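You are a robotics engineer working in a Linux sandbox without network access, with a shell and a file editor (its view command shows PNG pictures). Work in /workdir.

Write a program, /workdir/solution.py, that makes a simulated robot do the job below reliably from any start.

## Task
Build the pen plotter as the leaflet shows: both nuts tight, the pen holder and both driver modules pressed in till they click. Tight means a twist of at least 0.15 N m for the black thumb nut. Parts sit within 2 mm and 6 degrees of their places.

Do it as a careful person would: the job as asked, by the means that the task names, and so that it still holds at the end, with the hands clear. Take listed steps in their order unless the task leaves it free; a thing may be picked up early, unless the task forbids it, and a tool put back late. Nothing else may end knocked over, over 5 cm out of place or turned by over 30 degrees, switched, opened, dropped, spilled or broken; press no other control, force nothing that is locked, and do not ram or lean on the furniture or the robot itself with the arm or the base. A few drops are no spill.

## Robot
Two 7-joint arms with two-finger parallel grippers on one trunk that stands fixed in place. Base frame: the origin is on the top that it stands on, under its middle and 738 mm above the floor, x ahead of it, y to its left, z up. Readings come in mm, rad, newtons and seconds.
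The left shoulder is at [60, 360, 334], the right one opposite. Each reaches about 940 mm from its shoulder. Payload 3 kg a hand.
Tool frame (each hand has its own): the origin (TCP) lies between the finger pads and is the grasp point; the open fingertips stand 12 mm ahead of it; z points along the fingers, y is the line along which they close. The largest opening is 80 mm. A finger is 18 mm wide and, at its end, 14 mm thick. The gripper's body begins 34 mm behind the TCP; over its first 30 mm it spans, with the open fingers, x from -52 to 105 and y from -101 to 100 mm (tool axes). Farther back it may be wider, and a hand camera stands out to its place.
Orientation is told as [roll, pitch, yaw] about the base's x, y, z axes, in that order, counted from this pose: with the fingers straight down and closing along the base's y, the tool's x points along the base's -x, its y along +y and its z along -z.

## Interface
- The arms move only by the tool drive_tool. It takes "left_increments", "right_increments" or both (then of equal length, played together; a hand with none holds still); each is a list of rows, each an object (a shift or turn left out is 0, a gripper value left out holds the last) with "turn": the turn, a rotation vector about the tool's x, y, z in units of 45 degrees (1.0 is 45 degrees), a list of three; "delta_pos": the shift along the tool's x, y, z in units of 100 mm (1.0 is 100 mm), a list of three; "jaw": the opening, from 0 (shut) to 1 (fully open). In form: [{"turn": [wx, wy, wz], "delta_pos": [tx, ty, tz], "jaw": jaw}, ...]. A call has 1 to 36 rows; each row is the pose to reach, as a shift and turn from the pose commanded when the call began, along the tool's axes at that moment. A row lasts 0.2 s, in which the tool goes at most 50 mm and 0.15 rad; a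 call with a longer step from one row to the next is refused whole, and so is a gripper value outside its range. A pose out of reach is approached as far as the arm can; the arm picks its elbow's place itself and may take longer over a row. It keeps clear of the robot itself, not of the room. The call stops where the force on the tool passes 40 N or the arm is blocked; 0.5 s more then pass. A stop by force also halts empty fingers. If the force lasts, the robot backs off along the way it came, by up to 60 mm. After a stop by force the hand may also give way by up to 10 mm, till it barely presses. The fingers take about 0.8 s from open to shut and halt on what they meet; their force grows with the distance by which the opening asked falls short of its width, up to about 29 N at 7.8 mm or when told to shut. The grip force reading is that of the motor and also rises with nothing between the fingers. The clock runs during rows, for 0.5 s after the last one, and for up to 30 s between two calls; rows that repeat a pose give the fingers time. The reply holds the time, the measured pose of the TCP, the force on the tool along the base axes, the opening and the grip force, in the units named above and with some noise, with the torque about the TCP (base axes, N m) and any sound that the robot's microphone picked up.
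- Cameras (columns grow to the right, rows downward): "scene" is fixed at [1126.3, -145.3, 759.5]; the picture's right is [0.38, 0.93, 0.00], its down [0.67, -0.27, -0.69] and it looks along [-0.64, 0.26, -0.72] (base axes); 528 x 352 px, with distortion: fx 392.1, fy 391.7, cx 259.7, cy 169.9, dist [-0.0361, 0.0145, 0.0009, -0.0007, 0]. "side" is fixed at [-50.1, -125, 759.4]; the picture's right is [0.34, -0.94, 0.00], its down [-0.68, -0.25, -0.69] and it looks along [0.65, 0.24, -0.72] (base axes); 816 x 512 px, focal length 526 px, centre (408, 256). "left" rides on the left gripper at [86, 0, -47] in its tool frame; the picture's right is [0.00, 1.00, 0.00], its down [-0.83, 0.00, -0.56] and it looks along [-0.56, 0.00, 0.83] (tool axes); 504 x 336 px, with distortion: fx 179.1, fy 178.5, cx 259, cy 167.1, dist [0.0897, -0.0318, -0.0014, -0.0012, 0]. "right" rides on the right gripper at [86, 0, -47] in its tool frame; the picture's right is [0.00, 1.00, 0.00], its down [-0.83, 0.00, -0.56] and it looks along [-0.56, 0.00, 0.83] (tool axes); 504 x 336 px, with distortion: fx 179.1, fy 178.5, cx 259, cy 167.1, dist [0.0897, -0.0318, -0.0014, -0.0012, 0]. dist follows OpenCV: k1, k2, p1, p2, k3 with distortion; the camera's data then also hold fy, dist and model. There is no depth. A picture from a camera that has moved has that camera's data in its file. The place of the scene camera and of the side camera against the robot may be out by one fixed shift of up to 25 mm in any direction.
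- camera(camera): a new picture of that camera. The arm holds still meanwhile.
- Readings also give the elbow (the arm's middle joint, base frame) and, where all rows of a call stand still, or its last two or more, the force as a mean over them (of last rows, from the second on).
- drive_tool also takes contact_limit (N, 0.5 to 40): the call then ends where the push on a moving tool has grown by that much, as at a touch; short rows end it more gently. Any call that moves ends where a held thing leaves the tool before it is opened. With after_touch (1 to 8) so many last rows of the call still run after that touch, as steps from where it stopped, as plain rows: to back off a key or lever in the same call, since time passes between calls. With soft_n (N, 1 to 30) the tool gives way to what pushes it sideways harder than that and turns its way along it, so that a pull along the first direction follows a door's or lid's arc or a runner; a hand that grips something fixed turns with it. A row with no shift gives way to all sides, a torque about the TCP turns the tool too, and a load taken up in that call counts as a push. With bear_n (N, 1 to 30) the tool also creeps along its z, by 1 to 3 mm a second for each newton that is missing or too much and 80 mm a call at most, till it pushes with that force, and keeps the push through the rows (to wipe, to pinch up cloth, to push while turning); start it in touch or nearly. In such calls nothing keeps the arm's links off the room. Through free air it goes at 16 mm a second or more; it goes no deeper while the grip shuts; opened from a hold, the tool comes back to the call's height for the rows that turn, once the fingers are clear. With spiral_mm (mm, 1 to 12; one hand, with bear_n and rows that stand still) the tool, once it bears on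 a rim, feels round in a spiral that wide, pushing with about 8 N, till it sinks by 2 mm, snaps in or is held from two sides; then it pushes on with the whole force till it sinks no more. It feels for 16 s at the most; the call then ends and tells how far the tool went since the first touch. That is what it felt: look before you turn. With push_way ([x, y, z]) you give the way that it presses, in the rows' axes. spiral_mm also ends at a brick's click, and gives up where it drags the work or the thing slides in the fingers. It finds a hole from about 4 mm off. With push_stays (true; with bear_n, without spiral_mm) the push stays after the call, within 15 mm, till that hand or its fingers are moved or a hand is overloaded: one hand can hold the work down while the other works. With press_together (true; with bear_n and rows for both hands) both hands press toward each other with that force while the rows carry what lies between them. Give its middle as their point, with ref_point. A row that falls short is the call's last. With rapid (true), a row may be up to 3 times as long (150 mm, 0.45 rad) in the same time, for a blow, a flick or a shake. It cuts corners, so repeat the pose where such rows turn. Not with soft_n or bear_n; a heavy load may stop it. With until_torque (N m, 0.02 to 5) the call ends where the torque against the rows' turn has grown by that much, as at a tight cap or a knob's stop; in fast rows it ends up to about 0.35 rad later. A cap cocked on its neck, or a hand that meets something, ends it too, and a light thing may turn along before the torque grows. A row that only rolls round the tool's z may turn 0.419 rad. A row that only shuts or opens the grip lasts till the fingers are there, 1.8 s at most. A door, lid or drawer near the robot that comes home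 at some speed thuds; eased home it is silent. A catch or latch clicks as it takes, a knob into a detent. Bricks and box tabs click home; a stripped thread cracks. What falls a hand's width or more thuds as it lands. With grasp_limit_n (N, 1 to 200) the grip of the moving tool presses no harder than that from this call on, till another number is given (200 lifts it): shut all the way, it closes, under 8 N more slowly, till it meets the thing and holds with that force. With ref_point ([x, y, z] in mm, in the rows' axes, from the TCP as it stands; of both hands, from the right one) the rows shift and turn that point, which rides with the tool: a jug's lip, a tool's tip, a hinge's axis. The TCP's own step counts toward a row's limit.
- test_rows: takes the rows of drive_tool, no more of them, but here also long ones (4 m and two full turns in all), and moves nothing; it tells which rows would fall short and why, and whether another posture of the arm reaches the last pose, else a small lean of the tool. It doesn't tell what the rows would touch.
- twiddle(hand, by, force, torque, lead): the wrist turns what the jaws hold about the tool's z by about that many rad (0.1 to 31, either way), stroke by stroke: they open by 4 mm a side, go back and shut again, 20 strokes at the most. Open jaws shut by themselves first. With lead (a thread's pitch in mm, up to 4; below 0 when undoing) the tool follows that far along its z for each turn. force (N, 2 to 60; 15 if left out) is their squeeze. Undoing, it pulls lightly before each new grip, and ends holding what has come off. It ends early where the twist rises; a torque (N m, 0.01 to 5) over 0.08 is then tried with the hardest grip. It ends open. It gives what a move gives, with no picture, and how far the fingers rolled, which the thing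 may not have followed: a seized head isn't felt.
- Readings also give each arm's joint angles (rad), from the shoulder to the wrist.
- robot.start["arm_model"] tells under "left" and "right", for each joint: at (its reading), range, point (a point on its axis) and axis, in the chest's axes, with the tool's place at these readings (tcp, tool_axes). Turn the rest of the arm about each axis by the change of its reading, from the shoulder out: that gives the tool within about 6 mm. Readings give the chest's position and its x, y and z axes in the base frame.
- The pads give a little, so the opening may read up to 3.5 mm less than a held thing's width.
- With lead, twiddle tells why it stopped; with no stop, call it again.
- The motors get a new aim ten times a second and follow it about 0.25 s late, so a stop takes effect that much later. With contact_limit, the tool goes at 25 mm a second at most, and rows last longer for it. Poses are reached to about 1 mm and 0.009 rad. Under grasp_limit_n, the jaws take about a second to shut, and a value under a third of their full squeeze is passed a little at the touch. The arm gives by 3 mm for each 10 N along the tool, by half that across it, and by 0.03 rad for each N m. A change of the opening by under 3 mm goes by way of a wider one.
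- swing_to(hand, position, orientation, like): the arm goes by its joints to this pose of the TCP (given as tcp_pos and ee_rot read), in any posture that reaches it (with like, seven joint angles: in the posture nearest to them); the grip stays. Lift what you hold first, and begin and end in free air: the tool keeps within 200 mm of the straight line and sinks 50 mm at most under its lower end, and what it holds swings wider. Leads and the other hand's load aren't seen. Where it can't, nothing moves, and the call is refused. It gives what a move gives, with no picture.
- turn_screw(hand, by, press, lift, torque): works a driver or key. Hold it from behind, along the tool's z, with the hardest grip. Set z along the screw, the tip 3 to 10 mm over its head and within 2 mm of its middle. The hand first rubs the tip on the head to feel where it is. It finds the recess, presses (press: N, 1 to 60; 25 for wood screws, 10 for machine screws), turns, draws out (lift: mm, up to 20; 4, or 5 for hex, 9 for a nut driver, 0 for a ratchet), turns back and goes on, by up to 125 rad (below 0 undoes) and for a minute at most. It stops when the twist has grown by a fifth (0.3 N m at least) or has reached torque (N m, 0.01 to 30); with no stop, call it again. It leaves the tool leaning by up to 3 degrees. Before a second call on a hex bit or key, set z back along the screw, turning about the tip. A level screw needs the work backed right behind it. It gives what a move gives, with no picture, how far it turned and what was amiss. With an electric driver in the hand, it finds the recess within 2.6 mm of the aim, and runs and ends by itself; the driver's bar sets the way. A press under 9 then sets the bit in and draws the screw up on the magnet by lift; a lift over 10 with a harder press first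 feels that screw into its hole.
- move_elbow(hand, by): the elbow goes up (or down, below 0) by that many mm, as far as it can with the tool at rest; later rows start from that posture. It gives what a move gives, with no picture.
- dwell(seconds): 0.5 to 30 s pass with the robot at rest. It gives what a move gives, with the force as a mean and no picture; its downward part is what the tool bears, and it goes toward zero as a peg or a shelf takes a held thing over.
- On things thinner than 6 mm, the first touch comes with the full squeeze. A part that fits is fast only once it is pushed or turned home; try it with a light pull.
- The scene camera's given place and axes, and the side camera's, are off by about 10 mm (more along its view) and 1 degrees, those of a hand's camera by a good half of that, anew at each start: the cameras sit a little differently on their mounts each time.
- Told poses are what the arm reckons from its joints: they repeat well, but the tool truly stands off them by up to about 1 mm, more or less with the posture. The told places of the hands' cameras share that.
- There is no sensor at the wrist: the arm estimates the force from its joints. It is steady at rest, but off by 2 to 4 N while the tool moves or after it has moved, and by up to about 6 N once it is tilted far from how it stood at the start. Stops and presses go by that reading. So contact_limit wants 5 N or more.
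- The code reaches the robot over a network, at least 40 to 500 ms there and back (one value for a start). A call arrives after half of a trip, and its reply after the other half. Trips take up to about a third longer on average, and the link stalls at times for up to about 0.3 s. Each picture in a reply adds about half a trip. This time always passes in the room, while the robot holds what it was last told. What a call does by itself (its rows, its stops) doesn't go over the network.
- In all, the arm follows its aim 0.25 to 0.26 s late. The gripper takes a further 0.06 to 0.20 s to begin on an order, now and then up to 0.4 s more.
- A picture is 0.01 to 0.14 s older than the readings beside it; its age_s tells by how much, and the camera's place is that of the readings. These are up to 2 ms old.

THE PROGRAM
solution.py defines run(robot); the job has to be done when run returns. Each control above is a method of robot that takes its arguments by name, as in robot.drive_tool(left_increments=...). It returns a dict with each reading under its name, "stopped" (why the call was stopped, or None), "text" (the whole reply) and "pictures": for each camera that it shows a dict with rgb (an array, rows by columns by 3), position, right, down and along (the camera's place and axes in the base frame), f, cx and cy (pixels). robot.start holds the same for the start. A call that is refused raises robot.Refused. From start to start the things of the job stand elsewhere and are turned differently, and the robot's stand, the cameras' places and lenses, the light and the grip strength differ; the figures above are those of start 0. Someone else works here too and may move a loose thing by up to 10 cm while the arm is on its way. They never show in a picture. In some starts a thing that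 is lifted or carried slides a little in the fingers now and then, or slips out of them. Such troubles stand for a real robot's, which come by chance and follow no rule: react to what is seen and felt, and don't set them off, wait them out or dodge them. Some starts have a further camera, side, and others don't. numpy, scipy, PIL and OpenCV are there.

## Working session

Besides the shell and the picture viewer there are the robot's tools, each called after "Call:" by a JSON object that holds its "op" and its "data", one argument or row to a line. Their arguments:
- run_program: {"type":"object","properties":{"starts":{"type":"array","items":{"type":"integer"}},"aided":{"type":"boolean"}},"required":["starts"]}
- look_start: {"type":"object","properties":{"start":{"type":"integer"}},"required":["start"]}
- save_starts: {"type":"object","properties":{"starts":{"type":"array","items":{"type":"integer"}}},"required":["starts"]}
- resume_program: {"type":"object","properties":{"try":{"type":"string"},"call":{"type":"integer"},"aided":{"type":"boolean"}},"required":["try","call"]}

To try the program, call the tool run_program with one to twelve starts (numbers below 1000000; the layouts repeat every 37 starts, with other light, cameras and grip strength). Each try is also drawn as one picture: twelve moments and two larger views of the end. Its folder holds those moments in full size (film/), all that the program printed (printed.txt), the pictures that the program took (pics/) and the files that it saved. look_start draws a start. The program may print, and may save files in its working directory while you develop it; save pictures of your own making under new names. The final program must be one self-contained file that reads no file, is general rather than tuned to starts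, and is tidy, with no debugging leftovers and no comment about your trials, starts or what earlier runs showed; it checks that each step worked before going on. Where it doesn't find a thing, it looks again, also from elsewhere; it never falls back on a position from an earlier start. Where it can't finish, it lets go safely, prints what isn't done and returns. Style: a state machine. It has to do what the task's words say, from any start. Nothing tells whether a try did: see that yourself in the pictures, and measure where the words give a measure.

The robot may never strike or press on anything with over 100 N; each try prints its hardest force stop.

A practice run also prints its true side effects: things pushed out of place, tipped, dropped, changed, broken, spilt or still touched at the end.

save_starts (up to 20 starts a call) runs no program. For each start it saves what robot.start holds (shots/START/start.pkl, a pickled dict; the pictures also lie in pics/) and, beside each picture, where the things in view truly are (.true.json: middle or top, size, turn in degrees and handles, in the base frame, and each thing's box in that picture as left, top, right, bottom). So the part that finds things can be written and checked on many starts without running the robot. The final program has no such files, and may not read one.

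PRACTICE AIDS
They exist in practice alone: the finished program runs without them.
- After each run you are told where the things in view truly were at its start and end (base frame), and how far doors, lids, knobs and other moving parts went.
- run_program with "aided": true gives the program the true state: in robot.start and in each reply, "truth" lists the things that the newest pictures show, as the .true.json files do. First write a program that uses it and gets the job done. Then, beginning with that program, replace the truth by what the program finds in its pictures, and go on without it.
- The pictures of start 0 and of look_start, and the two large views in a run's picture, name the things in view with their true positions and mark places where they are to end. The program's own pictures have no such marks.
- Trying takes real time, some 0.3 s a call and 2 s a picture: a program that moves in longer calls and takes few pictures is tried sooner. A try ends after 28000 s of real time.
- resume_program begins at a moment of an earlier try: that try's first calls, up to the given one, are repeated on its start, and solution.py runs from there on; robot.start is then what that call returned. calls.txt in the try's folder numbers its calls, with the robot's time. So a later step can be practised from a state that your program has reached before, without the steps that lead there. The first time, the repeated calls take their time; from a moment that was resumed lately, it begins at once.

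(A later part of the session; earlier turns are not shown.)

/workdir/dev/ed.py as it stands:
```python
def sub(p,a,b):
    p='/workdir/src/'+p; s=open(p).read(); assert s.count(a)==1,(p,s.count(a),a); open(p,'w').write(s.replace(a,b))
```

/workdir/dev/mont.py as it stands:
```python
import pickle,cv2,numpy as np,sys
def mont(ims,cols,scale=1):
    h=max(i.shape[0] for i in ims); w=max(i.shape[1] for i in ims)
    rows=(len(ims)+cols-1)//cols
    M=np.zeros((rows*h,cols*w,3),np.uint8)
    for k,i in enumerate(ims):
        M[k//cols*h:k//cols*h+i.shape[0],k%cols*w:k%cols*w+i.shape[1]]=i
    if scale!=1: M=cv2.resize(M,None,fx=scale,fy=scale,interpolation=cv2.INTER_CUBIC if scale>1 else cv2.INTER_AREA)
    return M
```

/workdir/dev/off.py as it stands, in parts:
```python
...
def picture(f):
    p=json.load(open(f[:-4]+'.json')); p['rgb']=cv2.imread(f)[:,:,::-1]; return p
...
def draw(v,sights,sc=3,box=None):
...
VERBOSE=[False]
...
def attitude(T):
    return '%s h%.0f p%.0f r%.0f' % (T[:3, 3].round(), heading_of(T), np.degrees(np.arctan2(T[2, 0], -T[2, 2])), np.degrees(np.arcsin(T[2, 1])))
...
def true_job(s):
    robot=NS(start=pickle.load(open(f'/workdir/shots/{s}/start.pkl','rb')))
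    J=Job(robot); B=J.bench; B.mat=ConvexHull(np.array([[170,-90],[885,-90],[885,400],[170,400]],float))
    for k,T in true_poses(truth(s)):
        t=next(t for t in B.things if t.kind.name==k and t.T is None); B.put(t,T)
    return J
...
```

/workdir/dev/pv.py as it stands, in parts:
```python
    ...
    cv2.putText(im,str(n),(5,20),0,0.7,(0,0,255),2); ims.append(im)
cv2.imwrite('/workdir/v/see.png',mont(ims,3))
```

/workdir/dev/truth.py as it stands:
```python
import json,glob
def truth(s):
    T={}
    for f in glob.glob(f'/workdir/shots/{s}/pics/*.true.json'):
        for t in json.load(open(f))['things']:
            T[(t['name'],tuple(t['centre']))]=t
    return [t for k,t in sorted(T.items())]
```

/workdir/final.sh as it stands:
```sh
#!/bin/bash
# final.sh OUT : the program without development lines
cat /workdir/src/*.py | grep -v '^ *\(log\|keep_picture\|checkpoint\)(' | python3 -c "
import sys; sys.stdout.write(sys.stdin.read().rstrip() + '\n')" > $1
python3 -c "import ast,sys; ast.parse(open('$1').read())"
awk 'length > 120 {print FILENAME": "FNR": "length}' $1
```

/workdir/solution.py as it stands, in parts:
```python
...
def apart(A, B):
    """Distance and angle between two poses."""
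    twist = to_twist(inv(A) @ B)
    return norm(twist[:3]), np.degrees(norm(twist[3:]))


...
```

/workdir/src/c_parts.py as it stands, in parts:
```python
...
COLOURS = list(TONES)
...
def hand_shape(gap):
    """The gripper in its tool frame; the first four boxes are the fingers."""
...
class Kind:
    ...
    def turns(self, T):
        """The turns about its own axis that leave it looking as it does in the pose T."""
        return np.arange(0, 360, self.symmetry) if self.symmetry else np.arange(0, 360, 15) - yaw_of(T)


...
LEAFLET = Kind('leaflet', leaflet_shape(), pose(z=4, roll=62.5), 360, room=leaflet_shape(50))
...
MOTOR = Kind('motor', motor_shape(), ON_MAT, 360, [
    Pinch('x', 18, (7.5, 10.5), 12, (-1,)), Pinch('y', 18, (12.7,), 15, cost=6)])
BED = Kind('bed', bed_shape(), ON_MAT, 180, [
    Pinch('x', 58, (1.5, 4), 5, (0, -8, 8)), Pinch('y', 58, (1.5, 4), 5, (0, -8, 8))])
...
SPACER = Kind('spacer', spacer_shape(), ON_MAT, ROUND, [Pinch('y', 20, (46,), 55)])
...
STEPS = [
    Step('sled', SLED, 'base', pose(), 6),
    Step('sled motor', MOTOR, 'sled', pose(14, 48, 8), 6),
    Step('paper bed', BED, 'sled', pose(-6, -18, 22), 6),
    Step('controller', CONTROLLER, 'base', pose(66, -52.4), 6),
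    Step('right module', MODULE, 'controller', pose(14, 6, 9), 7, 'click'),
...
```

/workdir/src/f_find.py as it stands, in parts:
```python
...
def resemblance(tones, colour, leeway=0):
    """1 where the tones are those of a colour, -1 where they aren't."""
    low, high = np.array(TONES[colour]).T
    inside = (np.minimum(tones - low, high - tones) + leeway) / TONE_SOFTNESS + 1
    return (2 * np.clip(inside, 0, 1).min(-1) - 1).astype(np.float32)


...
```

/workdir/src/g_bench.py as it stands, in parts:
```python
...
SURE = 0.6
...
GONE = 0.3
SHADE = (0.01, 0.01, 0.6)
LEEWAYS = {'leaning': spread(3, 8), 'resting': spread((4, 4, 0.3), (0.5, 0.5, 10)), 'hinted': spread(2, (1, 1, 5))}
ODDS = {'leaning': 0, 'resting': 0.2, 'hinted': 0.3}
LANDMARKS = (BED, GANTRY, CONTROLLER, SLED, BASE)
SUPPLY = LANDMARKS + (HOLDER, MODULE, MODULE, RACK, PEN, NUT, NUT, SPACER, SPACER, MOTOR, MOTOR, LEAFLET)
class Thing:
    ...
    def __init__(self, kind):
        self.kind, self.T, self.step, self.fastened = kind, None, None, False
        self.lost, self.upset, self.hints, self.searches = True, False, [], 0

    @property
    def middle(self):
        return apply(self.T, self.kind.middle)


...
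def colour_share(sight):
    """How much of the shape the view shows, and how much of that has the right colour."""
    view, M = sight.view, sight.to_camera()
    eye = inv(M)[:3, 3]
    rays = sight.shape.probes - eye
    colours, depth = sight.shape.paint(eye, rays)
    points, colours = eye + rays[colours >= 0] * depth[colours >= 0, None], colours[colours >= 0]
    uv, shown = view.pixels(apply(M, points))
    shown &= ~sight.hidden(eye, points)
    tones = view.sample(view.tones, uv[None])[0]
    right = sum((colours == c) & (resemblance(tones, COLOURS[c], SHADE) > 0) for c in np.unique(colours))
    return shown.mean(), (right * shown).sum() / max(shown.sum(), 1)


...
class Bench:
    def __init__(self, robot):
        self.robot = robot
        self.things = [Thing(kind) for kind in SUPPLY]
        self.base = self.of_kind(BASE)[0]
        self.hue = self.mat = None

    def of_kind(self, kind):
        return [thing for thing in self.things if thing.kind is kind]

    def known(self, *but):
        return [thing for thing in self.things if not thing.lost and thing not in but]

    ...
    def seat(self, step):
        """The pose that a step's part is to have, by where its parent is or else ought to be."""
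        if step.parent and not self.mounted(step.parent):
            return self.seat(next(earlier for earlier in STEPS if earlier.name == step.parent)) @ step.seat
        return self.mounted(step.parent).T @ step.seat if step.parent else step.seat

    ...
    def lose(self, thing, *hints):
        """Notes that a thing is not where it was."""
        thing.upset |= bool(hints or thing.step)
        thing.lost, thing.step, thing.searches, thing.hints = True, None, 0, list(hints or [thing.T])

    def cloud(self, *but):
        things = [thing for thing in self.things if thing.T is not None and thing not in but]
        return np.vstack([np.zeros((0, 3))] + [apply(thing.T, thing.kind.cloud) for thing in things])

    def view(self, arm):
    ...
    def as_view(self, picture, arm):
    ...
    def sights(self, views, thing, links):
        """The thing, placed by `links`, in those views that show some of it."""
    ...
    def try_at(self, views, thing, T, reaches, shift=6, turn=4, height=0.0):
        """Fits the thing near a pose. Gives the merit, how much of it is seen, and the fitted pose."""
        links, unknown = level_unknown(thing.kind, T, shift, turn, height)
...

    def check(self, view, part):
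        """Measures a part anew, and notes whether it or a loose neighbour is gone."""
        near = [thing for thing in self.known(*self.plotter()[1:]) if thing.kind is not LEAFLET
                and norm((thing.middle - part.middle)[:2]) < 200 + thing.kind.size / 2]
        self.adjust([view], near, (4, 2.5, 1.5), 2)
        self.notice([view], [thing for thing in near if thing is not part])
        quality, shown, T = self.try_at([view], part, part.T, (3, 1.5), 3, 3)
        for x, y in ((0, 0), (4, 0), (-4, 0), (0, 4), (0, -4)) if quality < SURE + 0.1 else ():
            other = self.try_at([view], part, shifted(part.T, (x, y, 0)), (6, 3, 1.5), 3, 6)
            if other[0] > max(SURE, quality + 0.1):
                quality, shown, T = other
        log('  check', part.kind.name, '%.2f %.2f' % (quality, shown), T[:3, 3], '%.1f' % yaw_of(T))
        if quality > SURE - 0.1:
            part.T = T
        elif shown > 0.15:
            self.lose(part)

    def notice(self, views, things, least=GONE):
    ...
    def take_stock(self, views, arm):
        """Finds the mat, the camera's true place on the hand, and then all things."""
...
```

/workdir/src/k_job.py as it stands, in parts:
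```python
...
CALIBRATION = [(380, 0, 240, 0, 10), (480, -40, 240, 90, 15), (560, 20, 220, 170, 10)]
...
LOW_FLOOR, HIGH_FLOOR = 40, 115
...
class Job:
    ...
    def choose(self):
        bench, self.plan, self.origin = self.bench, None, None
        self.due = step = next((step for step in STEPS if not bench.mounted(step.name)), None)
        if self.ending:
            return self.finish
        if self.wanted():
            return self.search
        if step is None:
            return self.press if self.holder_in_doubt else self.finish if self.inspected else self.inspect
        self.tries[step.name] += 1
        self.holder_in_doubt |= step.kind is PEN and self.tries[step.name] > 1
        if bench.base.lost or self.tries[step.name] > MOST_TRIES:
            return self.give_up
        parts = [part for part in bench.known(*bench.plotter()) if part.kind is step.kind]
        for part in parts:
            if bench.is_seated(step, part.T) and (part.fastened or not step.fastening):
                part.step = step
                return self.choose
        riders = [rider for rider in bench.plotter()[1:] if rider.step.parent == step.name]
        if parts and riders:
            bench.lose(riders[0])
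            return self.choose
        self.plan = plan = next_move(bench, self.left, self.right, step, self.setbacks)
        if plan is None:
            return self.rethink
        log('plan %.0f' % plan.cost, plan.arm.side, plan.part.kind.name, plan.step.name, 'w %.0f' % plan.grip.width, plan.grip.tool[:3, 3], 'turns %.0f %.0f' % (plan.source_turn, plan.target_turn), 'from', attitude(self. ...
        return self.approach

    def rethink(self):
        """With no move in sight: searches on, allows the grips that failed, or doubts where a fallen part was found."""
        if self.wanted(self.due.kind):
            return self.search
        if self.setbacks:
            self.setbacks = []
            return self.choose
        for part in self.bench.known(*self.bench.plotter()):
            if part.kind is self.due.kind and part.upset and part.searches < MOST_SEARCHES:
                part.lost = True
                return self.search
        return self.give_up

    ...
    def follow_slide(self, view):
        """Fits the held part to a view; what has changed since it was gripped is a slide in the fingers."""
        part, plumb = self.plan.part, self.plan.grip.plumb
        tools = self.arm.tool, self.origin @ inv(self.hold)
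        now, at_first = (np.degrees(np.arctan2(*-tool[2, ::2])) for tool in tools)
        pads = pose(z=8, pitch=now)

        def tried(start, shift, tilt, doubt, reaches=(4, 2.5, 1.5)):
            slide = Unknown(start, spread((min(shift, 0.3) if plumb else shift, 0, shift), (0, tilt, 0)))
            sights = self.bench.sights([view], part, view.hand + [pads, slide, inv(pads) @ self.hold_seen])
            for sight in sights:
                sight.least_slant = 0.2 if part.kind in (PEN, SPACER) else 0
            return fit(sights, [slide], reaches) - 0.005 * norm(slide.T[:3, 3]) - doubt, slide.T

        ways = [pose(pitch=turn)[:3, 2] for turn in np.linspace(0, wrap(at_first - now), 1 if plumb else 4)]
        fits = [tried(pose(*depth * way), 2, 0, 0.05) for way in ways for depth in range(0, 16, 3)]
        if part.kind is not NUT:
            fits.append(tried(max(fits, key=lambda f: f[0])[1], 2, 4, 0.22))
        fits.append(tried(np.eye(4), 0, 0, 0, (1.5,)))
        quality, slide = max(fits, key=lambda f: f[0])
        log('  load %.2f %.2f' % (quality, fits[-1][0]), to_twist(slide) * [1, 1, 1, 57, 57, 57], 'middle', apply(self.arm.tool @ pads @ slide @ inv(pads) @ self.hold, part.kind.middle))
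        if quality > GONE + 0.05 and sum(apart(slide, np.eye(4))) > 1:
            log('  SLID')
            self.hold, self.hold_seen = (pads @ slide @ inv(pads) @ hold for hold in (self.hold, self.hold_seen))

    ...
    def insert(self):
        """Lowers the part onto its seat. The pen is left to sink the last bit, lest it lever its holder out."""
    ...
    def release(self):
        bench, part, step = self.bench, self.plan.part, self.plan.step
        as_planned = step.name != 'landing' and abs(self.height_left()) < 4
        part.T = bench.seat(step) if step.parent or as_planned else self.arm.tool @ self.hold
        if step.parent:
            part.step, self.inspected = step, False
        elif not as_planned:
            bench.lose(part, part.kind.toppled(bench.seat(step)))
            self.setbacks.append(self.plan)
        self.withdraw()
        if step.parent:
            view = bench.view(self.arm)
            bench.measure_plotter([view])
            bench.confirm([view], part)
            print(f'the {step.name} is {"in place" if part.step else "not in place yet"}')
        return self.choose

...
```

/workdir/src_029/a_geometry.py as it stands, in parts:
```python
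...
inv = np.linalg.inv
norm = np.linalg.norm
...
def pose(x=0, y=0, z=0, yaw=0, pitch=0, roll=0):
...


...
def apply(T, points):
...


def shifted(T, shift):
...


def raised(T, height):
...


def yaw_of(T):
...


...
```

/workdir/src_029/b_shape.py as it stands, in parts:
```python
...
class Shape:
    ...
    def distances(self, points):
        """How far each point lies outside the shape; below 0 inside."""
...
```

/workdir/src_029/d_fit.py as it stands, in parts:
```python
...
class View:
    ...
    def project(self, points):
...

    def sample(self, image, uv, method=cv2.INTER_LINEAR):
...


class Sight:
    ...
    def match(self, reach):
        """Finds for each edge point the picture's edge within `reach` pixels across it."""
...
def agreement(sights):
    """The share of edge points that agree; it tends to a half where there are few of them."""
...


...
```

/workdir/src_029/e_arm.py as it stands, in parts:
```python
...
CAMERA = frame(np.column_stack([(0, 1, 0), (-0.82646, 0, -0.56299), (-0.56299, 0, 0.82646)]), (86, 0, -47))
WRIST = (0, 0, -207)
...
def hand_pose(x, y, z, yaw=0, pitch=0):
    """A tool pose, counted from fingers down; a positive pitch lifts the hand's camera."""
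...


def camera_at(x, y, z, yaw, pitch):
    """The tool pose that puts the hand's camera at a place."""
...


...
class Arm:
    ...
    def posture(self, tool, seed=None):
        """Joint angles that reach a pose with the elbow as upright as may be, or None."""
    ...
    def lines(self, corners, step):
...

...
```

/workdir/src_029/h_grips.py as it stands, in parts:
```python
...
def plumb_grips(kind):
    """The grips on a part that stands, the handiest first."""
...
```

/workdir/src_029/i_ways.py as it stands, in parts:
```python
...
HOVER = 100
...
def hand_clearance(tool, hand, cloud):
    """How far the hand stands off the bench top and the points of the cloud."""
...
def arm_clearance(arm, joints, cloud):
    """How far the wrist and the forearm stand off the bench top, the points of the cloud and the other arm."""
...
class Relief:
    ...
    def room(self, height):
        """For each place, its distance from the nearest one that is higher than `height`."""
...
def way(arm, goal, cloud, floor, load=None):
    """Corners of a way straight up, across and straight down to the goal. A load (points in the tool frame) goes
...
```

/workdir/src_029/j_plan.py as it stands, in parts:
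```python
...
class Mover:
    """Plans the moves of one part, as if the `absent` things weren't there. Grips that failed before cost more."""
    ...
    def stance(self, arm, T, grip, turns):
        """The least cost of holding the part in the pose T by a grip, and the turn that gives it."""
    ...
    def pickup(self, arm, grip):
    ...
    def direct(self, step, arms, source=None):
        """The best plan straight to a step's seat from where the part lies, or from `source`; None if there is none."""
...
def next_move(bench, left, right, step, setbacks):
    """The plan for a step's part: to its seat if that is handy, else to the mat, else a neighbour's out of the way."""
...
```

```bash
cd /workdir/dev; export OMP_NUM_THREADS=1 OPENBLAS_NUM_THREADS=1; sed -n 62,100p ../runs/030_start102/calls.txt | grep camera | tr '\n' ';'; echo; tail -32 ../runs/030_start101/calls.txt | tr '\n' ';'; cat > hq.py <<'EOF'
from off import *
import copy
def load(name):
    global files,cams,J,B,A
    run=glob.glob('/workdir/runs/'+name+'*')[0]
    calls=[l.split() for l in open(run+'/calls.txt')]
    cams=[int(c[0]) for c in calls if c[3]=='camera']
    files=dict(zip(cams,sorted(f for f in glob.glob(run+'/pics/*.png') if '/000_' not in f)))
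    J=Job(NS(start=pickle.load(open('/workdir/shots/%d/start.pkl'%(int(name.split('start')[1])%37),'rb')))); B=J.bench; A=J.left
    cache='/tmp/%s.pkl'%name
    if os.path.exists(cache):
        A.mount.T,B.hue,B.mat,Ts=pickle.load(open(cache,'rb'))
        for t,(T,lost) in zip(B.things,Ts): t.T,t.lost=T,lost
    else:
        print(B.take_stock([B.as_view(picture(files[n]),A) for n in cams[:7]],A))
        pickle.dump((A.mount.T,B.hue,B.mat,[(t.T,t.lost) for t in B.things]),open(cache,'wb'))
    A.calibrated=True
    return J,B,A,files,cams
def mount(B,count,prefer=None):
    for step in STEPS[:count]:
        parts=[t for t in B.of_kind(step.kind) if not t.step]
        part=min(parts,key=prefer) if prefer else parts[0]
        part.T=B.seat(step); part.step=step; part.lost=False
EOF
cat > q1.py <<'EOF'
from hq import *
J,B,A,files,cams=load('030_start102')
mount(B,2,lambda t:t.middle[0])
bed=B.of_kind(BED)[0]; print(bed.T[:3,3],yaw_of(bed.T))
VERBOSE[0]=True; ims=[]
for n in [c for c in cams if 60<c<100][:9]:
    A.gap=80; v=B.as_view(picture(files[n]),A); tool=v.told@inv(CAMERA)
    s=B.sights([v],bed,[bed.T])
    q,sh,T=B.try_at([v],bed,bed.T,(3,1.5),3,3)
    s=B.sights([v],bed,[T]); [x.match(1.5) for x in s]
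    uv,_=v.project(apply(T,[(0,0,8.9),(10,10,8.9),(-20,0,8.9)]))
    print(n,attitude(tool),'%.2f %.2f'%(q,sh),'agree %.2f'%agreement(s) if s else '',colour_share(s[0]) if s else '',v.sample(v.tones,uv[None])[0].round(2).tolist(),v.sample(v.rgb,uv[None])[0][0].round())
    im=draw(v,s,1); cv2.putText(im,str(n),(5,20),0,0.7,(0,0,255),2); ims.append(im)
cv2.imwrite('/workdir/v/see.png',mont(ims,3))
EOF
timeout 100 python3 q1.py
```

```text
62 147.8 s camera;64 156.1 s camera;66 161.9 s camera;69 174.3 s camera;71 176.4 s camera;73 182.7 s camera;75 191.0 s camera;78 198.1 s camera;80 210.0 s camera;82 217.5 s camera;87 228.3 s camera;90 243.5 s camera;92 245.6 s camera;94 251.7 s camera;96 259.9 s camera;99 267.1 s camera;
125 284.0 s drive_tool;126 284.3 s camera;127 286.1 s drive_tool;128 286.5 s camera;129 288.0 s drive_tool;130 290.2 s drive_tool;131 292.4 s drive_tool;132 295.3 s drive_tool;133 297.2 s drive_tool;134 298.9 s drive_tool;135 300.4 s drive_tool;136 300.7 s camera;137 313.5 s drive_tool;138 313.8 s camera;139 315.6 s drive_tool;140 316.0 s camera;141 317.6 s drive_tool;142 319.8 s drive_tool;143 321.1 s drive_tool;144 321.4 s camera;145 323.1 s drive_tool;146 327.2 s drive_tool;147 327.5 s camera;148 329.7 s drive_tool;149 330.0 s camera;150 331.6 s drive_tool;151 334.5 s drive_tool;152 340.6 s drive_tool;153 342.2 s drive_tool;154 344.1 s drive_tool;155 344.4 s camera;156 377.8 s drive_tool;0.9052096268700845
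[344.93 -13.41   2.  ] 18.514531877326323
62 [346. -13. 239.] h-0 p0 r0 0.98 1.00 agree 0.98 (np.float64(1.0), np.float64(0.9966666666666667)) [[0.07999999821186066, 0.0, 0.4000000059604645], [0.10999999940395355, 0.009999999776482582, 0.38999998569488525], [0.07999999821186066, 0.0, 0.4000000059604645]] [253. 245. 236.]
64 [373.  36. 232.] h-120 p-15 r0 0.85 1.00 agree 0.89 (np.float64(1.0), np.float64(0.9866666666666667)) [[0.07999999821186066, 0.0, 0.4000000059604645], [0.07999999821186066, 0.0, 0.4000000059604645], [0.07999999821186066, 0.0, 0.4000000059604645]] [255. 254. 255.]
66 [394. -41. 232.] h150 p-15 r0 0.71 1.00 agree 0.84 (np.float64(1.0), np.float64(0.93)) [[0.1599999964237213, 0.009999999776482582, 0.25999999046325684], [0.15000000596046448, 0.009999999776482582, 0.30000001192092896], [0.1599999964237213, 0.009999999776482582, 0.23999999463558197]] [208. 195. 183.]
69 [346. -15. 116.] h-71 p7 r0 0.83 1.00 agree 0.83 (np.float64(1.0), np.float64(0.7866666666666666)) [[0.18000000715255737, 0.009999999776482582, 0.05999999865889549], [0.1899999976158142, 0.009999999776482582, -0.009999999776482582], [0.18000000715255737, 0.009999999776482582, 0.029999999329447746]] [168. 157. 144.]
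71 [346. -15.  43.] h-71 p7 r0 0.47 1.00 agree 0.90 (np.float64(1.0), np.float64(0.22333333333333333)) [[0.25, 0.029999999329447746, -0.3700000047683716], [0.23999999463558197, 0.029999999329447746, -0.3499999940395355], [0.25, 0.029999999329447746, -0.3499999940395355]] [111. 100.  87.]
73 [346. -13. 240.] h-0 p-0 r-0 0.98 1.00 agree 0.98 (np.float64(1.0), np.float64(0.9866666666666667)) [[0.07999999821186066, 0.0, 0.4000000059604645], [0.07999999821186066, 0.0, 0.4000000059604645], [0.07999999821186066, 0.0, 0.4000000059604645]] [255. 255. 252.]
75 [373.  36. 232.] h-120 p-15 r-0 0.89 1.00 agree 0.93 (np.float64(1.0), np.float64(0.9766666666666667)) [[0.07999999821186066, 0.0, 0.4000000059604645], [0.07999999821186066, 0.0, 0.4000000059604645], [0.07999999821186066, 0.0, 0.4000000059604645]] [255. 255. 253.]
78 [394. -41. 233.] h150 p-15 r0 0.73 1.00 agree 0.78 (np.float64(1.0), np.float64(0.93)) [[0.1599999964237213, 0.009999999776482582, 0.27000001072883606], [0.15000000596046448, 0.009999999776482582, 0.28999999165534973], [0.1599999964237213, 0.009999999776482582, 0.25]] [213. 199. 187.]
80 [345. -12.  90.] h120 p0 r-0 0.94 1.00 agree 0.95 (np.float64(1.0), np.float64(0.8633333333333333)) [[0.1599999964237213, 0.009999999776482582, 0.12999999523162842], [0.17000000178813934, 0.009999999776482582, 0.07000000029802322], [0.17000000178813934, 0.009999999776482582, 0.05999999865889549]] [201. 188. 175.]
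```

```bash
cd /workdir/dev; export OMP_NUM_THREADS=1 OPENBLAS_NUM_THREADS=1; cat > q2.py <<'EOF'
from hq import *
J,B,A,files,cams=load('030_start101')
mount(B,7,lambda t:t.middle[0] if t.kind is MOTOR else t.middle[1])
sp=[t for t in B.of_kind(SPACER) if not t.step][0]; lf=B.of_kind(LEAFLET)[0]
print('spacer',sp.T[:3,3],sp.lost,'leaflet',lf.T[:3,3],yaw_of(lf.T), 'spacer in leaflet',apply(inv(lf.T),apply(sp.T,[(0,0,0),(0,0,64)])))
m=Mover(B,sp,[]); step=STEPS[7]
for arm in (J.left,J.right):
  for g in plumb_grips(SPACER):
    print(arm.side,'p%.0f'%np.degrees(np.arcsin(g.tool[2,0])),m.pickup(arm,g), m.stance(arm,B.seat(step),g,SPACER.turns(B.seat(step))) if arm is J.left else '')
t0=time.time(); p=next_move(B,J.left,J.right,step,[]); print(p and (p.step.name,p.cost),time.time()-t0)
J2=true_job(27); print([ (t.kind.name,t.T[:3,3].round(),round(yaw_of(t.T))) for t in J2.bench.things if t.kind in (SPACER,LEAFLET)])
EOF
timeout 150 python3 q2.py
```

```text
0.8985618748890336
spacer [263.46 302.73   2.  ] False leaflet [514.54 291.99   4.  ] 2.642303454005866 spacer in leaflet [[-250.31    8.52  -20.7 ]
 [-250.31   65.29    8.85]]
left p0 (inf, np.float64(2.0738407790747866e-13)) (np.float64(0.0999999999999994), np.float64(344.14330433936215))
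left p7 (inf, np.float64(2.0738407790747866e-13)) (np.float64(0.0999999999999994), np.float64(344.14330433936215))
left p-7 (inf, np.float64(2.0738407790747866e-13)) (np.float64(1.1000000000000003), np.float64(284.14330433936215))
left p13 (inf, np.float64(2.0738407790747866e-13)) (np.float64(0.0999999999999994), np.float64(344.14330433936215))
left p19 (inf, np.float64(2.0738407790747866e-13)) (np.float64(0.0999999999999994), np.float64(344.14330433936215))
left p-13 (inf, np.float64(2.0738407790747866e-13)) (np.float64(1.4000000000000001), np.float64(269.14330433936215))
left p26 (inf, np.float64(2.0738407790747866e-13)) (np.float64(0.0999999999999994), np.float64(344.14330433936215))
left p-19 (inf, np.float64(2.0738407790747866e-13)) (np.float64(1.4000000000000001), np.float64(269.14330433936215))
left p34 (inf, np.float64(2.0738407790747866e-13)) (np.float64(0.0999999999999994), np.float64(344.14330433936215))
left p-26 (inf, np.float64(2.0738407790747866e-13)) (np.float64(1.1000000000000003), np.float64(284.14330433936215))
left p42 (inf, np.float64(2.0738407790747866e-13)) (np.float64(0.0999999999999994), np.float64(344.14330433936215))
right p0 (inf, np.float64(2.0738407790747866e-13)) 
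right p7 (inf, np.float64(2.0738407790747866e-13)) 
right p-7 (inf, np.float64(2.0738407790747866e-13)) 
right p13 (inf, np.float64(2.0738407790747866e-13)) 
right p19 (inf, np.float64(2.0738407790747866e-13)) 
right p-13 (inf, np.float64(2.0738407790747866e-13)) 
right p26 (inf, np.float64(2.0738407790747866e-13)) 
right p-19 (inf, np.float64(2.0738407790747866e-13)) 
right p34 (inf, np.float64(2.0738407790747866e-13)) 
right p-26 (inf, np.float64(2.0738407790747866e-13)) 
right p42 (inf, np.float64(2.0738407790747866e-13)) 
None 26.4328556060791
[('spacer', array([254., 127.,   2.]), -23), ('spacer', array([264., 302.,   2.]), -6), ('leaflet', array([516., 289.,   3.]), 3)]
```

```bash
cd /workdir; cp -r src src_030; cat > /tmp/e3.py <<'EOF'
import sys; sys.path.insert(0,'/workdir/dev')
from ed import sub
sub('g_bench.py','''SHADE = (0.01, 0.01, 0.6)
''','''SHADE = (0.01, 0.01, 0.6)
DEEP_SHADE = (0.08, 0.01, -0.3)
LEAFLET_MARGINS = (50, 25, 8)
''')
sub('g_bench.py','''    right = sum((colours == c) & (resemblance(tones, COLOURS[c], SHADE) > 0) for c in np.unique(colours))
''','''    right = sum((colours == c) & (resemblance(np.array([tones, tones - DEEP_SHADE]), COLOURS[c], SHADE) > 0).any(0)
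                for c in np.unique(colours))
''')
sub('g_bench.py','''        self.lost, self.upset, self.hints, self.searches = True, False, [], 0
''','''        self.lost, self.upset, self.hints, self.searches, self.doubts = True, False, [], 0, 0
''')
sub('g_bench.py','''        """Measures a part anew, and notes whether it or a loose neighbour is gone."""
''','''        """Measures a part anew, and notes whether it or a loose neighbour is gone.
        Less is asked of a part that was doubted time and again and yet found."""
''')
sub('g_bench.py','''        if quality > SURE - 0.1:
            part.T = T
        elif shown > 0.15:
            self.lose(part)
''','''        if quality > np.clip(SURE + 0.05 - 0.15 * part.doubts, GONE - 0.1, SURE - 0.1):
            part.T = T
        elif shown > 0.15:
            part.doubts += 1
            self.lose(part)
''')
sub('g_bench.py','''        self.hue = self.mat = None
''','''        self.hue = self.mat = None
        self.margins = LEAFLET_MARGINS
''')
sub('g_bench.py','''        things = [thing for thing in self.things if thing.T is not None and thing not in but]
        return np.vstack([np.zeros((0, 3))] + [apply(thing.T, thing.kind.cloud) for thing in things])
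''','''        """Points on all things but these; the leaflet, whose ends are hard to measure, is widened by a margin."""
        leaflet = LEAFLET.cloud[np.abs(LEAFLET.cloud[:, 0]) < LEAFLET.size / 2 + self.margins[0] + 1]
        return np.vstack([np.zeros((0, 3))] + [apply(thing.T, leaflet if thing.kind is LEAFLET else thing.kind.cloud)
                                               for thing in self.things if thing.T is not None and thing not in but])
''')
sub('k_job.py','''        """With no move in sight: searches on, allows the grips that failed, or doubts where a fallen part was found."""
''','''        """With no move in sight: searches on, allows the grips that failed, doubts where a fallen part was found,
        or ventures closer to the leaflet."""
''')
sub('k_job.py','''                return self.search
        return self.give_up
''','''                return self.search
        if len(self.bench.margins) > 1:
            self.bench.margins = self.bench.margins[1:]
            return self.choose
        return self.give_up
''')
sub('k_job.py','''            part.step, self.inspected = step, False
''','''            part.step, self.inspected, bench.margins = step, False, LEAFLET_MARGINS
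''')
EOF
python3 /tmp/e3.py; cd dev; export OMP_NUM_THREADS=1 OPENBLAS_NUM_THREADS=1; timeout 100 python3 q1.py | cut -c1-110; cat lf.py | head -30; cat > q3.py <<'EOF'
from hq import *
def checkpoint(*a): pass
J,B,A,files,cams=load('030_start101')
print(LEAFLET.size,len(LEAFLET.cloud),np.unique(LEAFLET.cloud[:,0].round(1))[-9:])
mount(B,7,lambda t:t.middle[0] if t.kind is MOTOR else t.middle[1])
sp=[t for t in B.of_kind(SPACER) if not t.step][0]; step=STEPS[7]
true=true_job(27).bench; true.margins=(0,); L=true.cloud(*[t for t in true.things if t.kind is not LEAFLET])
for k in (1,2):
    B.margins=LEAFLET_MARGINS[k:]; t0=time.time(); p=Mover(B,sp,[]).direct(step,[A])
    if p:
        tool=sp.T@pose(yaw=p.source_turn)@p.grip.tool
        print(k,p.cost,attitude(tool),'true clearance %.0f'%hand_clearance(tool,hand_shape(p.grip.opening),L),'%.0fs'%(time.time()-t0))
        A.tool=A.aim=hand_pose(443,202,105,-20); A.joints=A.posture(A.tool); A.gap=30
        hover=shifted(tool,Z*np.clip(124-tool[2,3],50,HOVER))
        try: c=way(A,hover,B.cloud(),HIGH_FLOOR); print('  way ok, clearance %.0f'%min(hand_clearance(T,hand_shape(80),L) for T in A.lines([A.aim]+c,10)))
        except Trouble as e: print(e)
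        A.tool=A.aim=raised(tool,12); A.joints=A.posture(A.tool); A.gap=20; hold=inv(p.grip.tool)
        goal=raised(B.seat(step)@pose(yaw=p.target_turn)@p.grip.tool,98)
        try: c=way(A,goal,B.cloud(sp),LOW_FLOOR,apply(hold,SPACER.cloud)); print('  carry ok, clearance %.0f'%min(hand_clearance(T,hand_shape(20),L) for T in A.lines([A.aim]+c,10)),max(T[2,3] for T in c))
        except Trouble as e: print(e)
    else: print(k,None)
for s in range(37):
    T=true_job(s).bench; lf=T.of_kind(LEAFLET)[0]
    near=[(t.kind.name,round(float(LEAFLET.room.distances(apply(inv(lf.T),apply(t.T,t.kind.cloud))).min()))) for t in T.known(lf) if t.kind.pinches]
    near=[n for n in near if n[1]<45]
    if near: print(s,near)
EOF
timeout 150 python3 q3.py
```

```text
[344.93 -13.41   2.  ] 18.514531877326323
62 [346. -13. 239.] h-0 p0 r0 0.98 1.00 agree 0.98 (np.float64(1.0), np.float64(0.9966666666666667)) [[0.07999
64 [373.  36. 232.] h-120 p-15 r0 0.85 1.00 agree 0.89 (np.float64(1.0), np.float64(0.9866666666666667)) [[0.0
66 [394. -41. 232.] h150 p-15 r0 0.71 1.00 agree 0.84 (np.float64(1.0), np.float64(0.9366666666666666)) [[0.15
69 [346. -15. 116.] h-71 p7 r0 0.83 1.00 agree 0.83 (np.float64(1.0), np.float64(0.9733333333333334)) [[0.1800
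71 [346. -15.  43.] h-71 p7 r0 0.90 1.00 agree 0.90 (np.float64(1.0), np.float64(0.9866666666666667)) [[0.25, 
73 [346. -13. 240.] h-0 p-0 r-0 0.98 1.00 agree 0.98 (np.float64(1.0), np.float64(0.9866666666666667)) [[0.079
75 [373.  36. 232.] h-120 p-15 r-0 0.89 1.00 agree 0.93 (np.float64(1.0), np.float64(0.98)) [[0.07999999821186
78 [394. -41. 233.] h150 p-15 r0 0.73 1.00 agree 0.78 (np.float64(1.0), np.float64(0.9366666666666666)) [[0.15
80 [345. -12.  90.] h120 p0 r-0 0.94 1.00 agree 0.95 (np.float64(1.0), np.float64(0.97)) [[0.1599999964237213,
from far import *
for run in sys.argv[1:]:
    d=glob.glob('/workdir/runs/'+run+'*')[0]; P=pics(d); job=load(sorted(glob.glob(d+'/ck/*choose.pkl'))[0]); b=job.bench; L=b.of_kind(LEAFLET)[0]
    tr=[x for r in tape(run) if isinstance(r[2],dict) for x in r[2].get('truth') or [] if 'leaflet' in x['name']][0]
    views=views_of(job,[P[c] for c in sorted(P)[:7]]); t0=time.time()
    tries=[b.try_at(views,L,L.T@pose(x),(5,3,1.5)) for x in range(-60,61,12)]
    print(run,np.array([t[0] for t in tries]),(apply(inv(max(tries,key=lambda t:t[0])[2]),tr['centre'])-LEAFLET.middle)[0].round(),'%.1fs'%(time.time()-t0))
420.0 5226 [197.  204.8 212.7 220.6 228.5 236.4 244.2 252.1 260. ]
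1 None
2 None
4 [('spacer', 34)]
7 [('holder', 32)]
9 [('sled', 34)]
10 [('sled', 26)]
11 [('holder', 37)]
18 [('sled', 38), ('spacer', 41)]
20 [('spacer', 26)]
22 [('sled', 1)]
23 [('holder', 42)]
24 [('sled', 30)]
26 [('sled', 43)]
27 [('sled', 36), ('spacer', -1)]
```

```bash
cd /workdir/dev; export OMP_NUM_THREADS=1 OPENBLAS_NUM_THREADS=1; cat > q4.py <<'EOF'
from hq import *
J,B,A,files,cams=load('030_start101')
mount(B,7,lambda t:t.middle[0] if t.kind is MOTOR else t.middle[1])
sp=[t for t in B.of_kind(SPACER) if not t.step][0]; step=STEPS[7]
print(A.limits.T)
def why(arm,tool,grip,cloud):
    if norm(apply(tool, WRIST) - arm.shoulder) > 810: return 'F'
    hand, away = hand_shape(grip.opening), grip.away(tool)
    hand.boxes[0, 1, 1], hand.boxes[2, 0, 1] = -grip.width / 2, grip.width / 2
    if hand_clearance(tool, hand, cloud) < 0.7: return 'h'
    room = min(hand_clearance(shifted(tool, away * lift), hand, cloud) for lift in range(6, HOVER, 16))
    if room<=2.5: return 'r'
    joints = arm.posture(tool)
    if joints is None: return 'p'
    if arm.posture(shifted(tool, away * HOVER), joints) is None: return 'q'
    if arm_clearance(arm, joints, cloud)<4: return 'a'
    return '#'
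for k in (0,1,2):
  B.margins=LEAFLET_MARGINS[k:]; cloud=B.cloud(sp)
  for arm in (J.left,J.right)[:1+(k==2)]:
    print(arm.side,B.margins[0])
    for g in sorted(plumb_grips(SPACER),key=lambda g:g.tool[2,0]):
        print('  p%3.0f'%np.degrees(np.arcsin(g.tool[2,0])),''.join(why(arm,sp.T@pose(yaw=t)@g.tool,g,cloud) for t in SPACER.turns(sp.T)))
EOF
timeout 150 python3 q4.py
```

```text
[[-2.86 -1.73 -2.86  0.1  -2.86 -0.58 -3.65]
 [ 2.86  1.73  2.86  3.04  2.86  3.12  2.08]]
left 50
  p-26 hhhhhhhhhhhhhhhhhhhhhhhh
  p-19 hhhhhhhhhhhhhhhhhhhhhhhh
  p-13 hhhhhhhhhhhhhhhhhhhhhhhh
  p -7 hhhhhhhhhhhhhhhhhhhhhhhh
  p  0 hhhhhhhhhhhhhhhhhhhhhhhh
  p  7 hhhhhhhhhhhhhhhhhhhhhhhh
  p 13 hhhhhhhhhhhhhhhhhhhhhhhh
  p 19 hhhhhhhhhhhhhhhhhhhhhhhh
  p 26 hhhhhhhhhhhhhhhhhhhhhhhh
  p 34 hhhhhhhhhhhhhhhhhhhhhhhh
  p 42 hhhhhhhhhhhhhhhhhhhhhhhh
left 25
  p-26 pppppphhhhhhhhhhhhhhhhhr
  p-19 ppppprhhhhhhhhhhhhhhhhhh
  p-13 rpphphhhhhhhhhhhhhhhhhhh
  p -7 hphhhhhhhhhhhhhhhhhhhhhh
  p  0 hhhhhhhhhhhhhhhhhhhhhhhh
  p  7 hhhhhhhhhhhhhphhhhhhhhhh
  p 13 hhhhhhhhhhhhrphhhhhhhhhh
  p 19 hhhhhhhhhhhrppphhhhhhhhh
  p 26 hhhhhhhhhhhrppphhhhhhhhh
  p 34 hhhhhhhhhhrrpppppphhhhhh
  p 42 hhhhhhhhhhrppppppphhhhhh
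left 8
  p-26 ppppppphhhhhhhhhhhhhhhrp
  p-19 ppppppphhhhhhhhhhhhhhhhp
  p-13 ppppppphhhhhhhhhhhhhhhhh
  p -7 ppppppphhhhhhhhhhrhhhhhh
  p  0 hphhhphhhhhhphhhhrhhhhhh
  p  7 hhhhhrhhhhhrpphhhrphhhhh
  p 13 hhhhhhhhhhhrpphhhrphhhhh
  p 19 hhhhhhhhhhrpppphhrphhhhh
  p 26 hhhhhhhhhhrpppphhpphhhhh
  p 34 hhhhhhhhhrrppppppppphhhh
  p 42 hhhhhhhhrrrppppppppphhhh
right 8
  p-26 aaa#pp#hhhhhhhhhhhhhhhra
  p-19 aaa####hhhhhhhhhhhhhhhha
  p-13 aaa####hhhhhhhhhhhhhhhhh
  p -7 #######hhhhhhhhhhrhhhhhh
  p  0 h#hhh#hhhhhh#hhhhrhhhhhh
  p  7 hhhhhrhhhhhr##hhhr#hhhhh
  p 13 hhhhhhhhhhhraahhhr#hhhhh
  p 19 hhhhhhhhhhraaaahhr#hhhhh
  p 26 hhhhhhhhhhraaaahhpphhhhh
  p 34 hhhhFFFhhrraaaa##ppphhhh
  p 42 hhFFFFFFrrraaaa##ppphhhh
```

View /workdir/runs/030_start101/film.png

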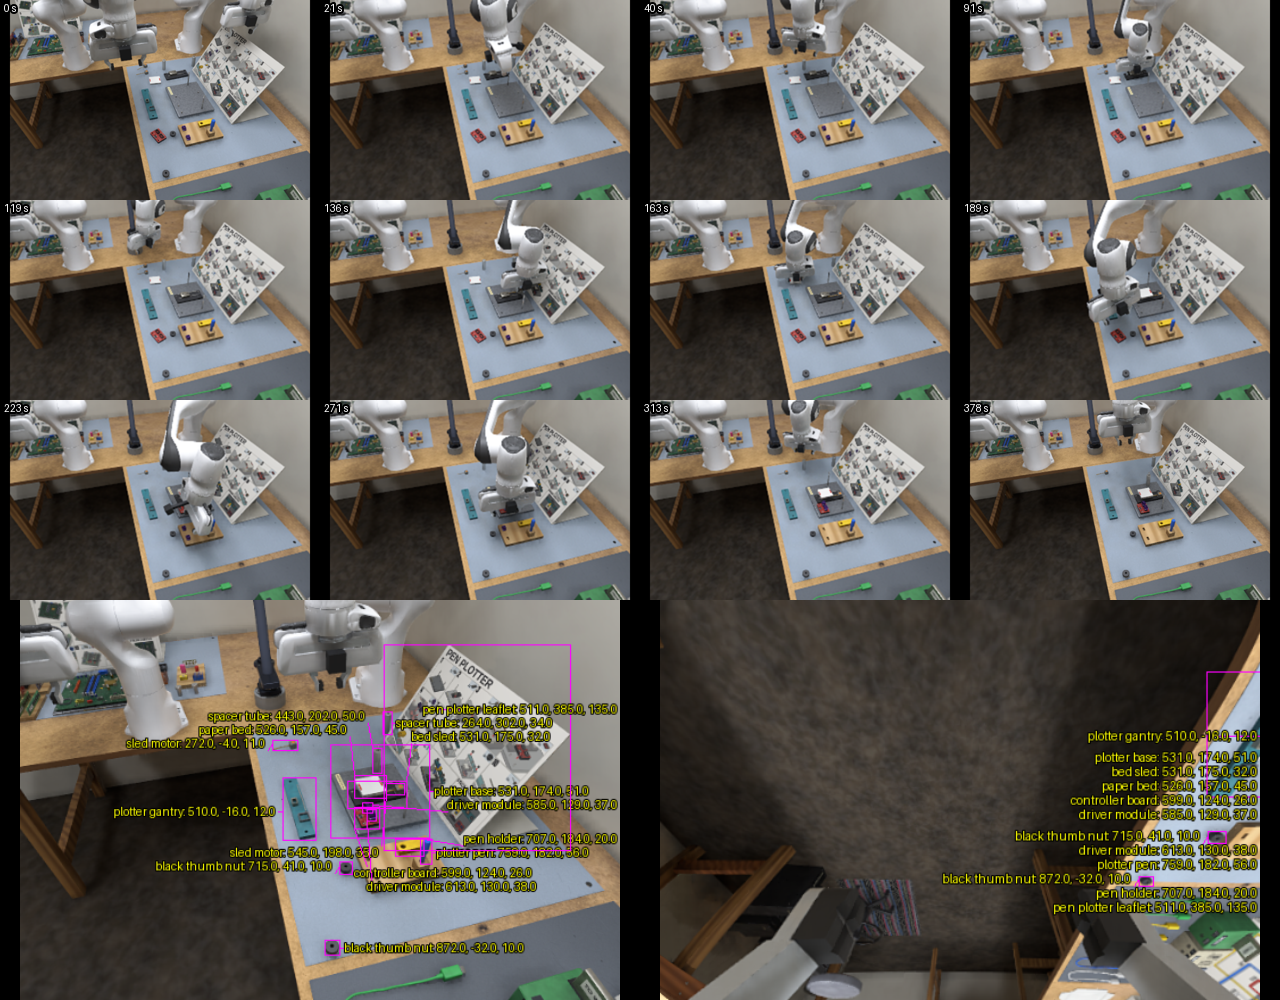

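```bash
cd /workdir/dev; export OMP_NUM_THREADS=1 OPENBLAS_NUM_THREADS=1; cat > q5.py <<'EOF'
from hq import *
J,B,A,files,cams=load('030_start101')
mount(B,7,lambda t:t.middle[0] if t.kind is MOTOR else t.middle[1])
sp=[t for t in B.of_kind(SPACER) if not t.step][0]; step=STEPS[7]
true=true_job(27).bench; true.margins=(0,); L=true.cloud(*[t for t in true.things if t.kind is not LEAFLET])
for k in (1,2):
    B.margins=LEAFLET_MARGINS[k:]; t0=time.time(); p=next_move(B,J.left,J.right,step,[])
    if p:
        A=p.arm; tool=sp.T@pose(yaw=p.source_turn)@p.grip.tool
        print(k,p.step.name,A.side,'%.0f'%p.cost,attitude(tool),'to',p.step.seat[:3,3],'true clearance %.0f'%hand_clearance(tool,hand_shape(p.grip.opening),L),'%.0fs'%(time.time()-t0))
        A.tool=A.aim=camera_at(*CALIBRATION[-1]); A.joints=A.posture(A.tool); A.gap=80
        hover=shifted(tool,p.grip.away(tool)*np.clip(124-tool[2,3],50,HOVER))
        print('  hover clearance open %.0f'%hand_clearance(hover,hand_shape(80),L), 'arm %.0f'%arm_clearance(A,A.posture(tool),L))
        try: c=way(A,hover,B.cloud(),HIGH_FLOOR); print('  way ok, clearance %.0f'%min(hand_clearance(T,hand_shape(80),L) for T in A.lines([A.aim]+c,10)),max(T[2,3] for T in c))
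        except Trouble as e: print(e)
        A.tool=A.aim=raised(tool,12); A.joints=A.posture(A.tool); A.gap=20; hold=inv(p.grip.tool)
        goal=raised(B.seat(p.step)@pose(yaw=p.target_turn)@p.grip.tool,16)
        try: c=way(A,goal,B.cloud(sp),LOW_FLOOR,apply(hold,SPACER.cloud)); print('  carry ok, clearance %.0f'%min(hand_clearance(T,hand_shape(20),L) for T in A.lines([A.aim]+c,10)),max(T[2,3] for T in c))
        except Trouble as e: print(e)
    else: print(k,None,'%.0fs'%(time.time()-t0))
EOF
timeout 150 python3 q5.py; grep -l "^plan [0-9]* right" ../runs/*/log.txt
```

```text
1 stopover right 39 [263. 303.  61.] h15 p-7 r0 to [300. 160.   2.] true clearance 5 6s
  hover clearance open 29 arm 12
  way ok, clearance 29 177.6876234391485
  carry ok, clearance 11 206.73359623728226
2 stopover right 35 [263. 302.  61.] h75 p-7 r0 to [300. 160.   2.] true clearance 10 7s
  hover clearance open 24 arm 38
  way ok, clearance 24 158.78029232907022
  carry ok, clearance 14 123.38061883410361
../runs/015_start4/log.txt
../runs/019_start1/log.txt
../runs/021_start11/log.txt
../runs/022_start3/log.txt
../runs/025_start15/log.txt
../runs/026_start45/log.txt
```

```bash
cd /workdir/dev; export OMP_NUM_THREADS=1 OPENBLAS_NUM_THREADS=1; cat > q6.py <<'EOF'
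from hq import *
old=pickle.load(open('/tmp/030_start101.pkl','rb'))[3]; os.rename('/tmp/030_start101.pkl','/tmp/old101.pkl')
J,B,A,files,cams=load('030_start101')
print([(t.kind.name,round(float(apart(t.T,T)[0]),1),t.lost) for t,(T,l) in zip(B.things,old)])
EOF
timeout 100 python3 q6.py; cd ..; ./final.sh /workdir/solution.py; python3 dev/lint.py solution.py | grep -v self; cp solution.py final_031.py
```

```text
0.8985618748890336
[('bed', 0.0, False), ('gantry', 0.0, False), ('controller', 0.0, False), ('sled', 0.0, False), ('base', 0.0, False), ('holder', 0.0, False), ('module', 0.0, False), ('module', 0.0, False), ('rack', 0.0, False), ('pen', 0.0, False), ('nut', 0.0, False), ('nut', 0.0, False), ('spacer', 0.0, False), ('spacer', 0.0, False), ('motor', 0.0, False), ('motor', 0.0, False), ('leaflet', 0.0, False)]
undefined []
```

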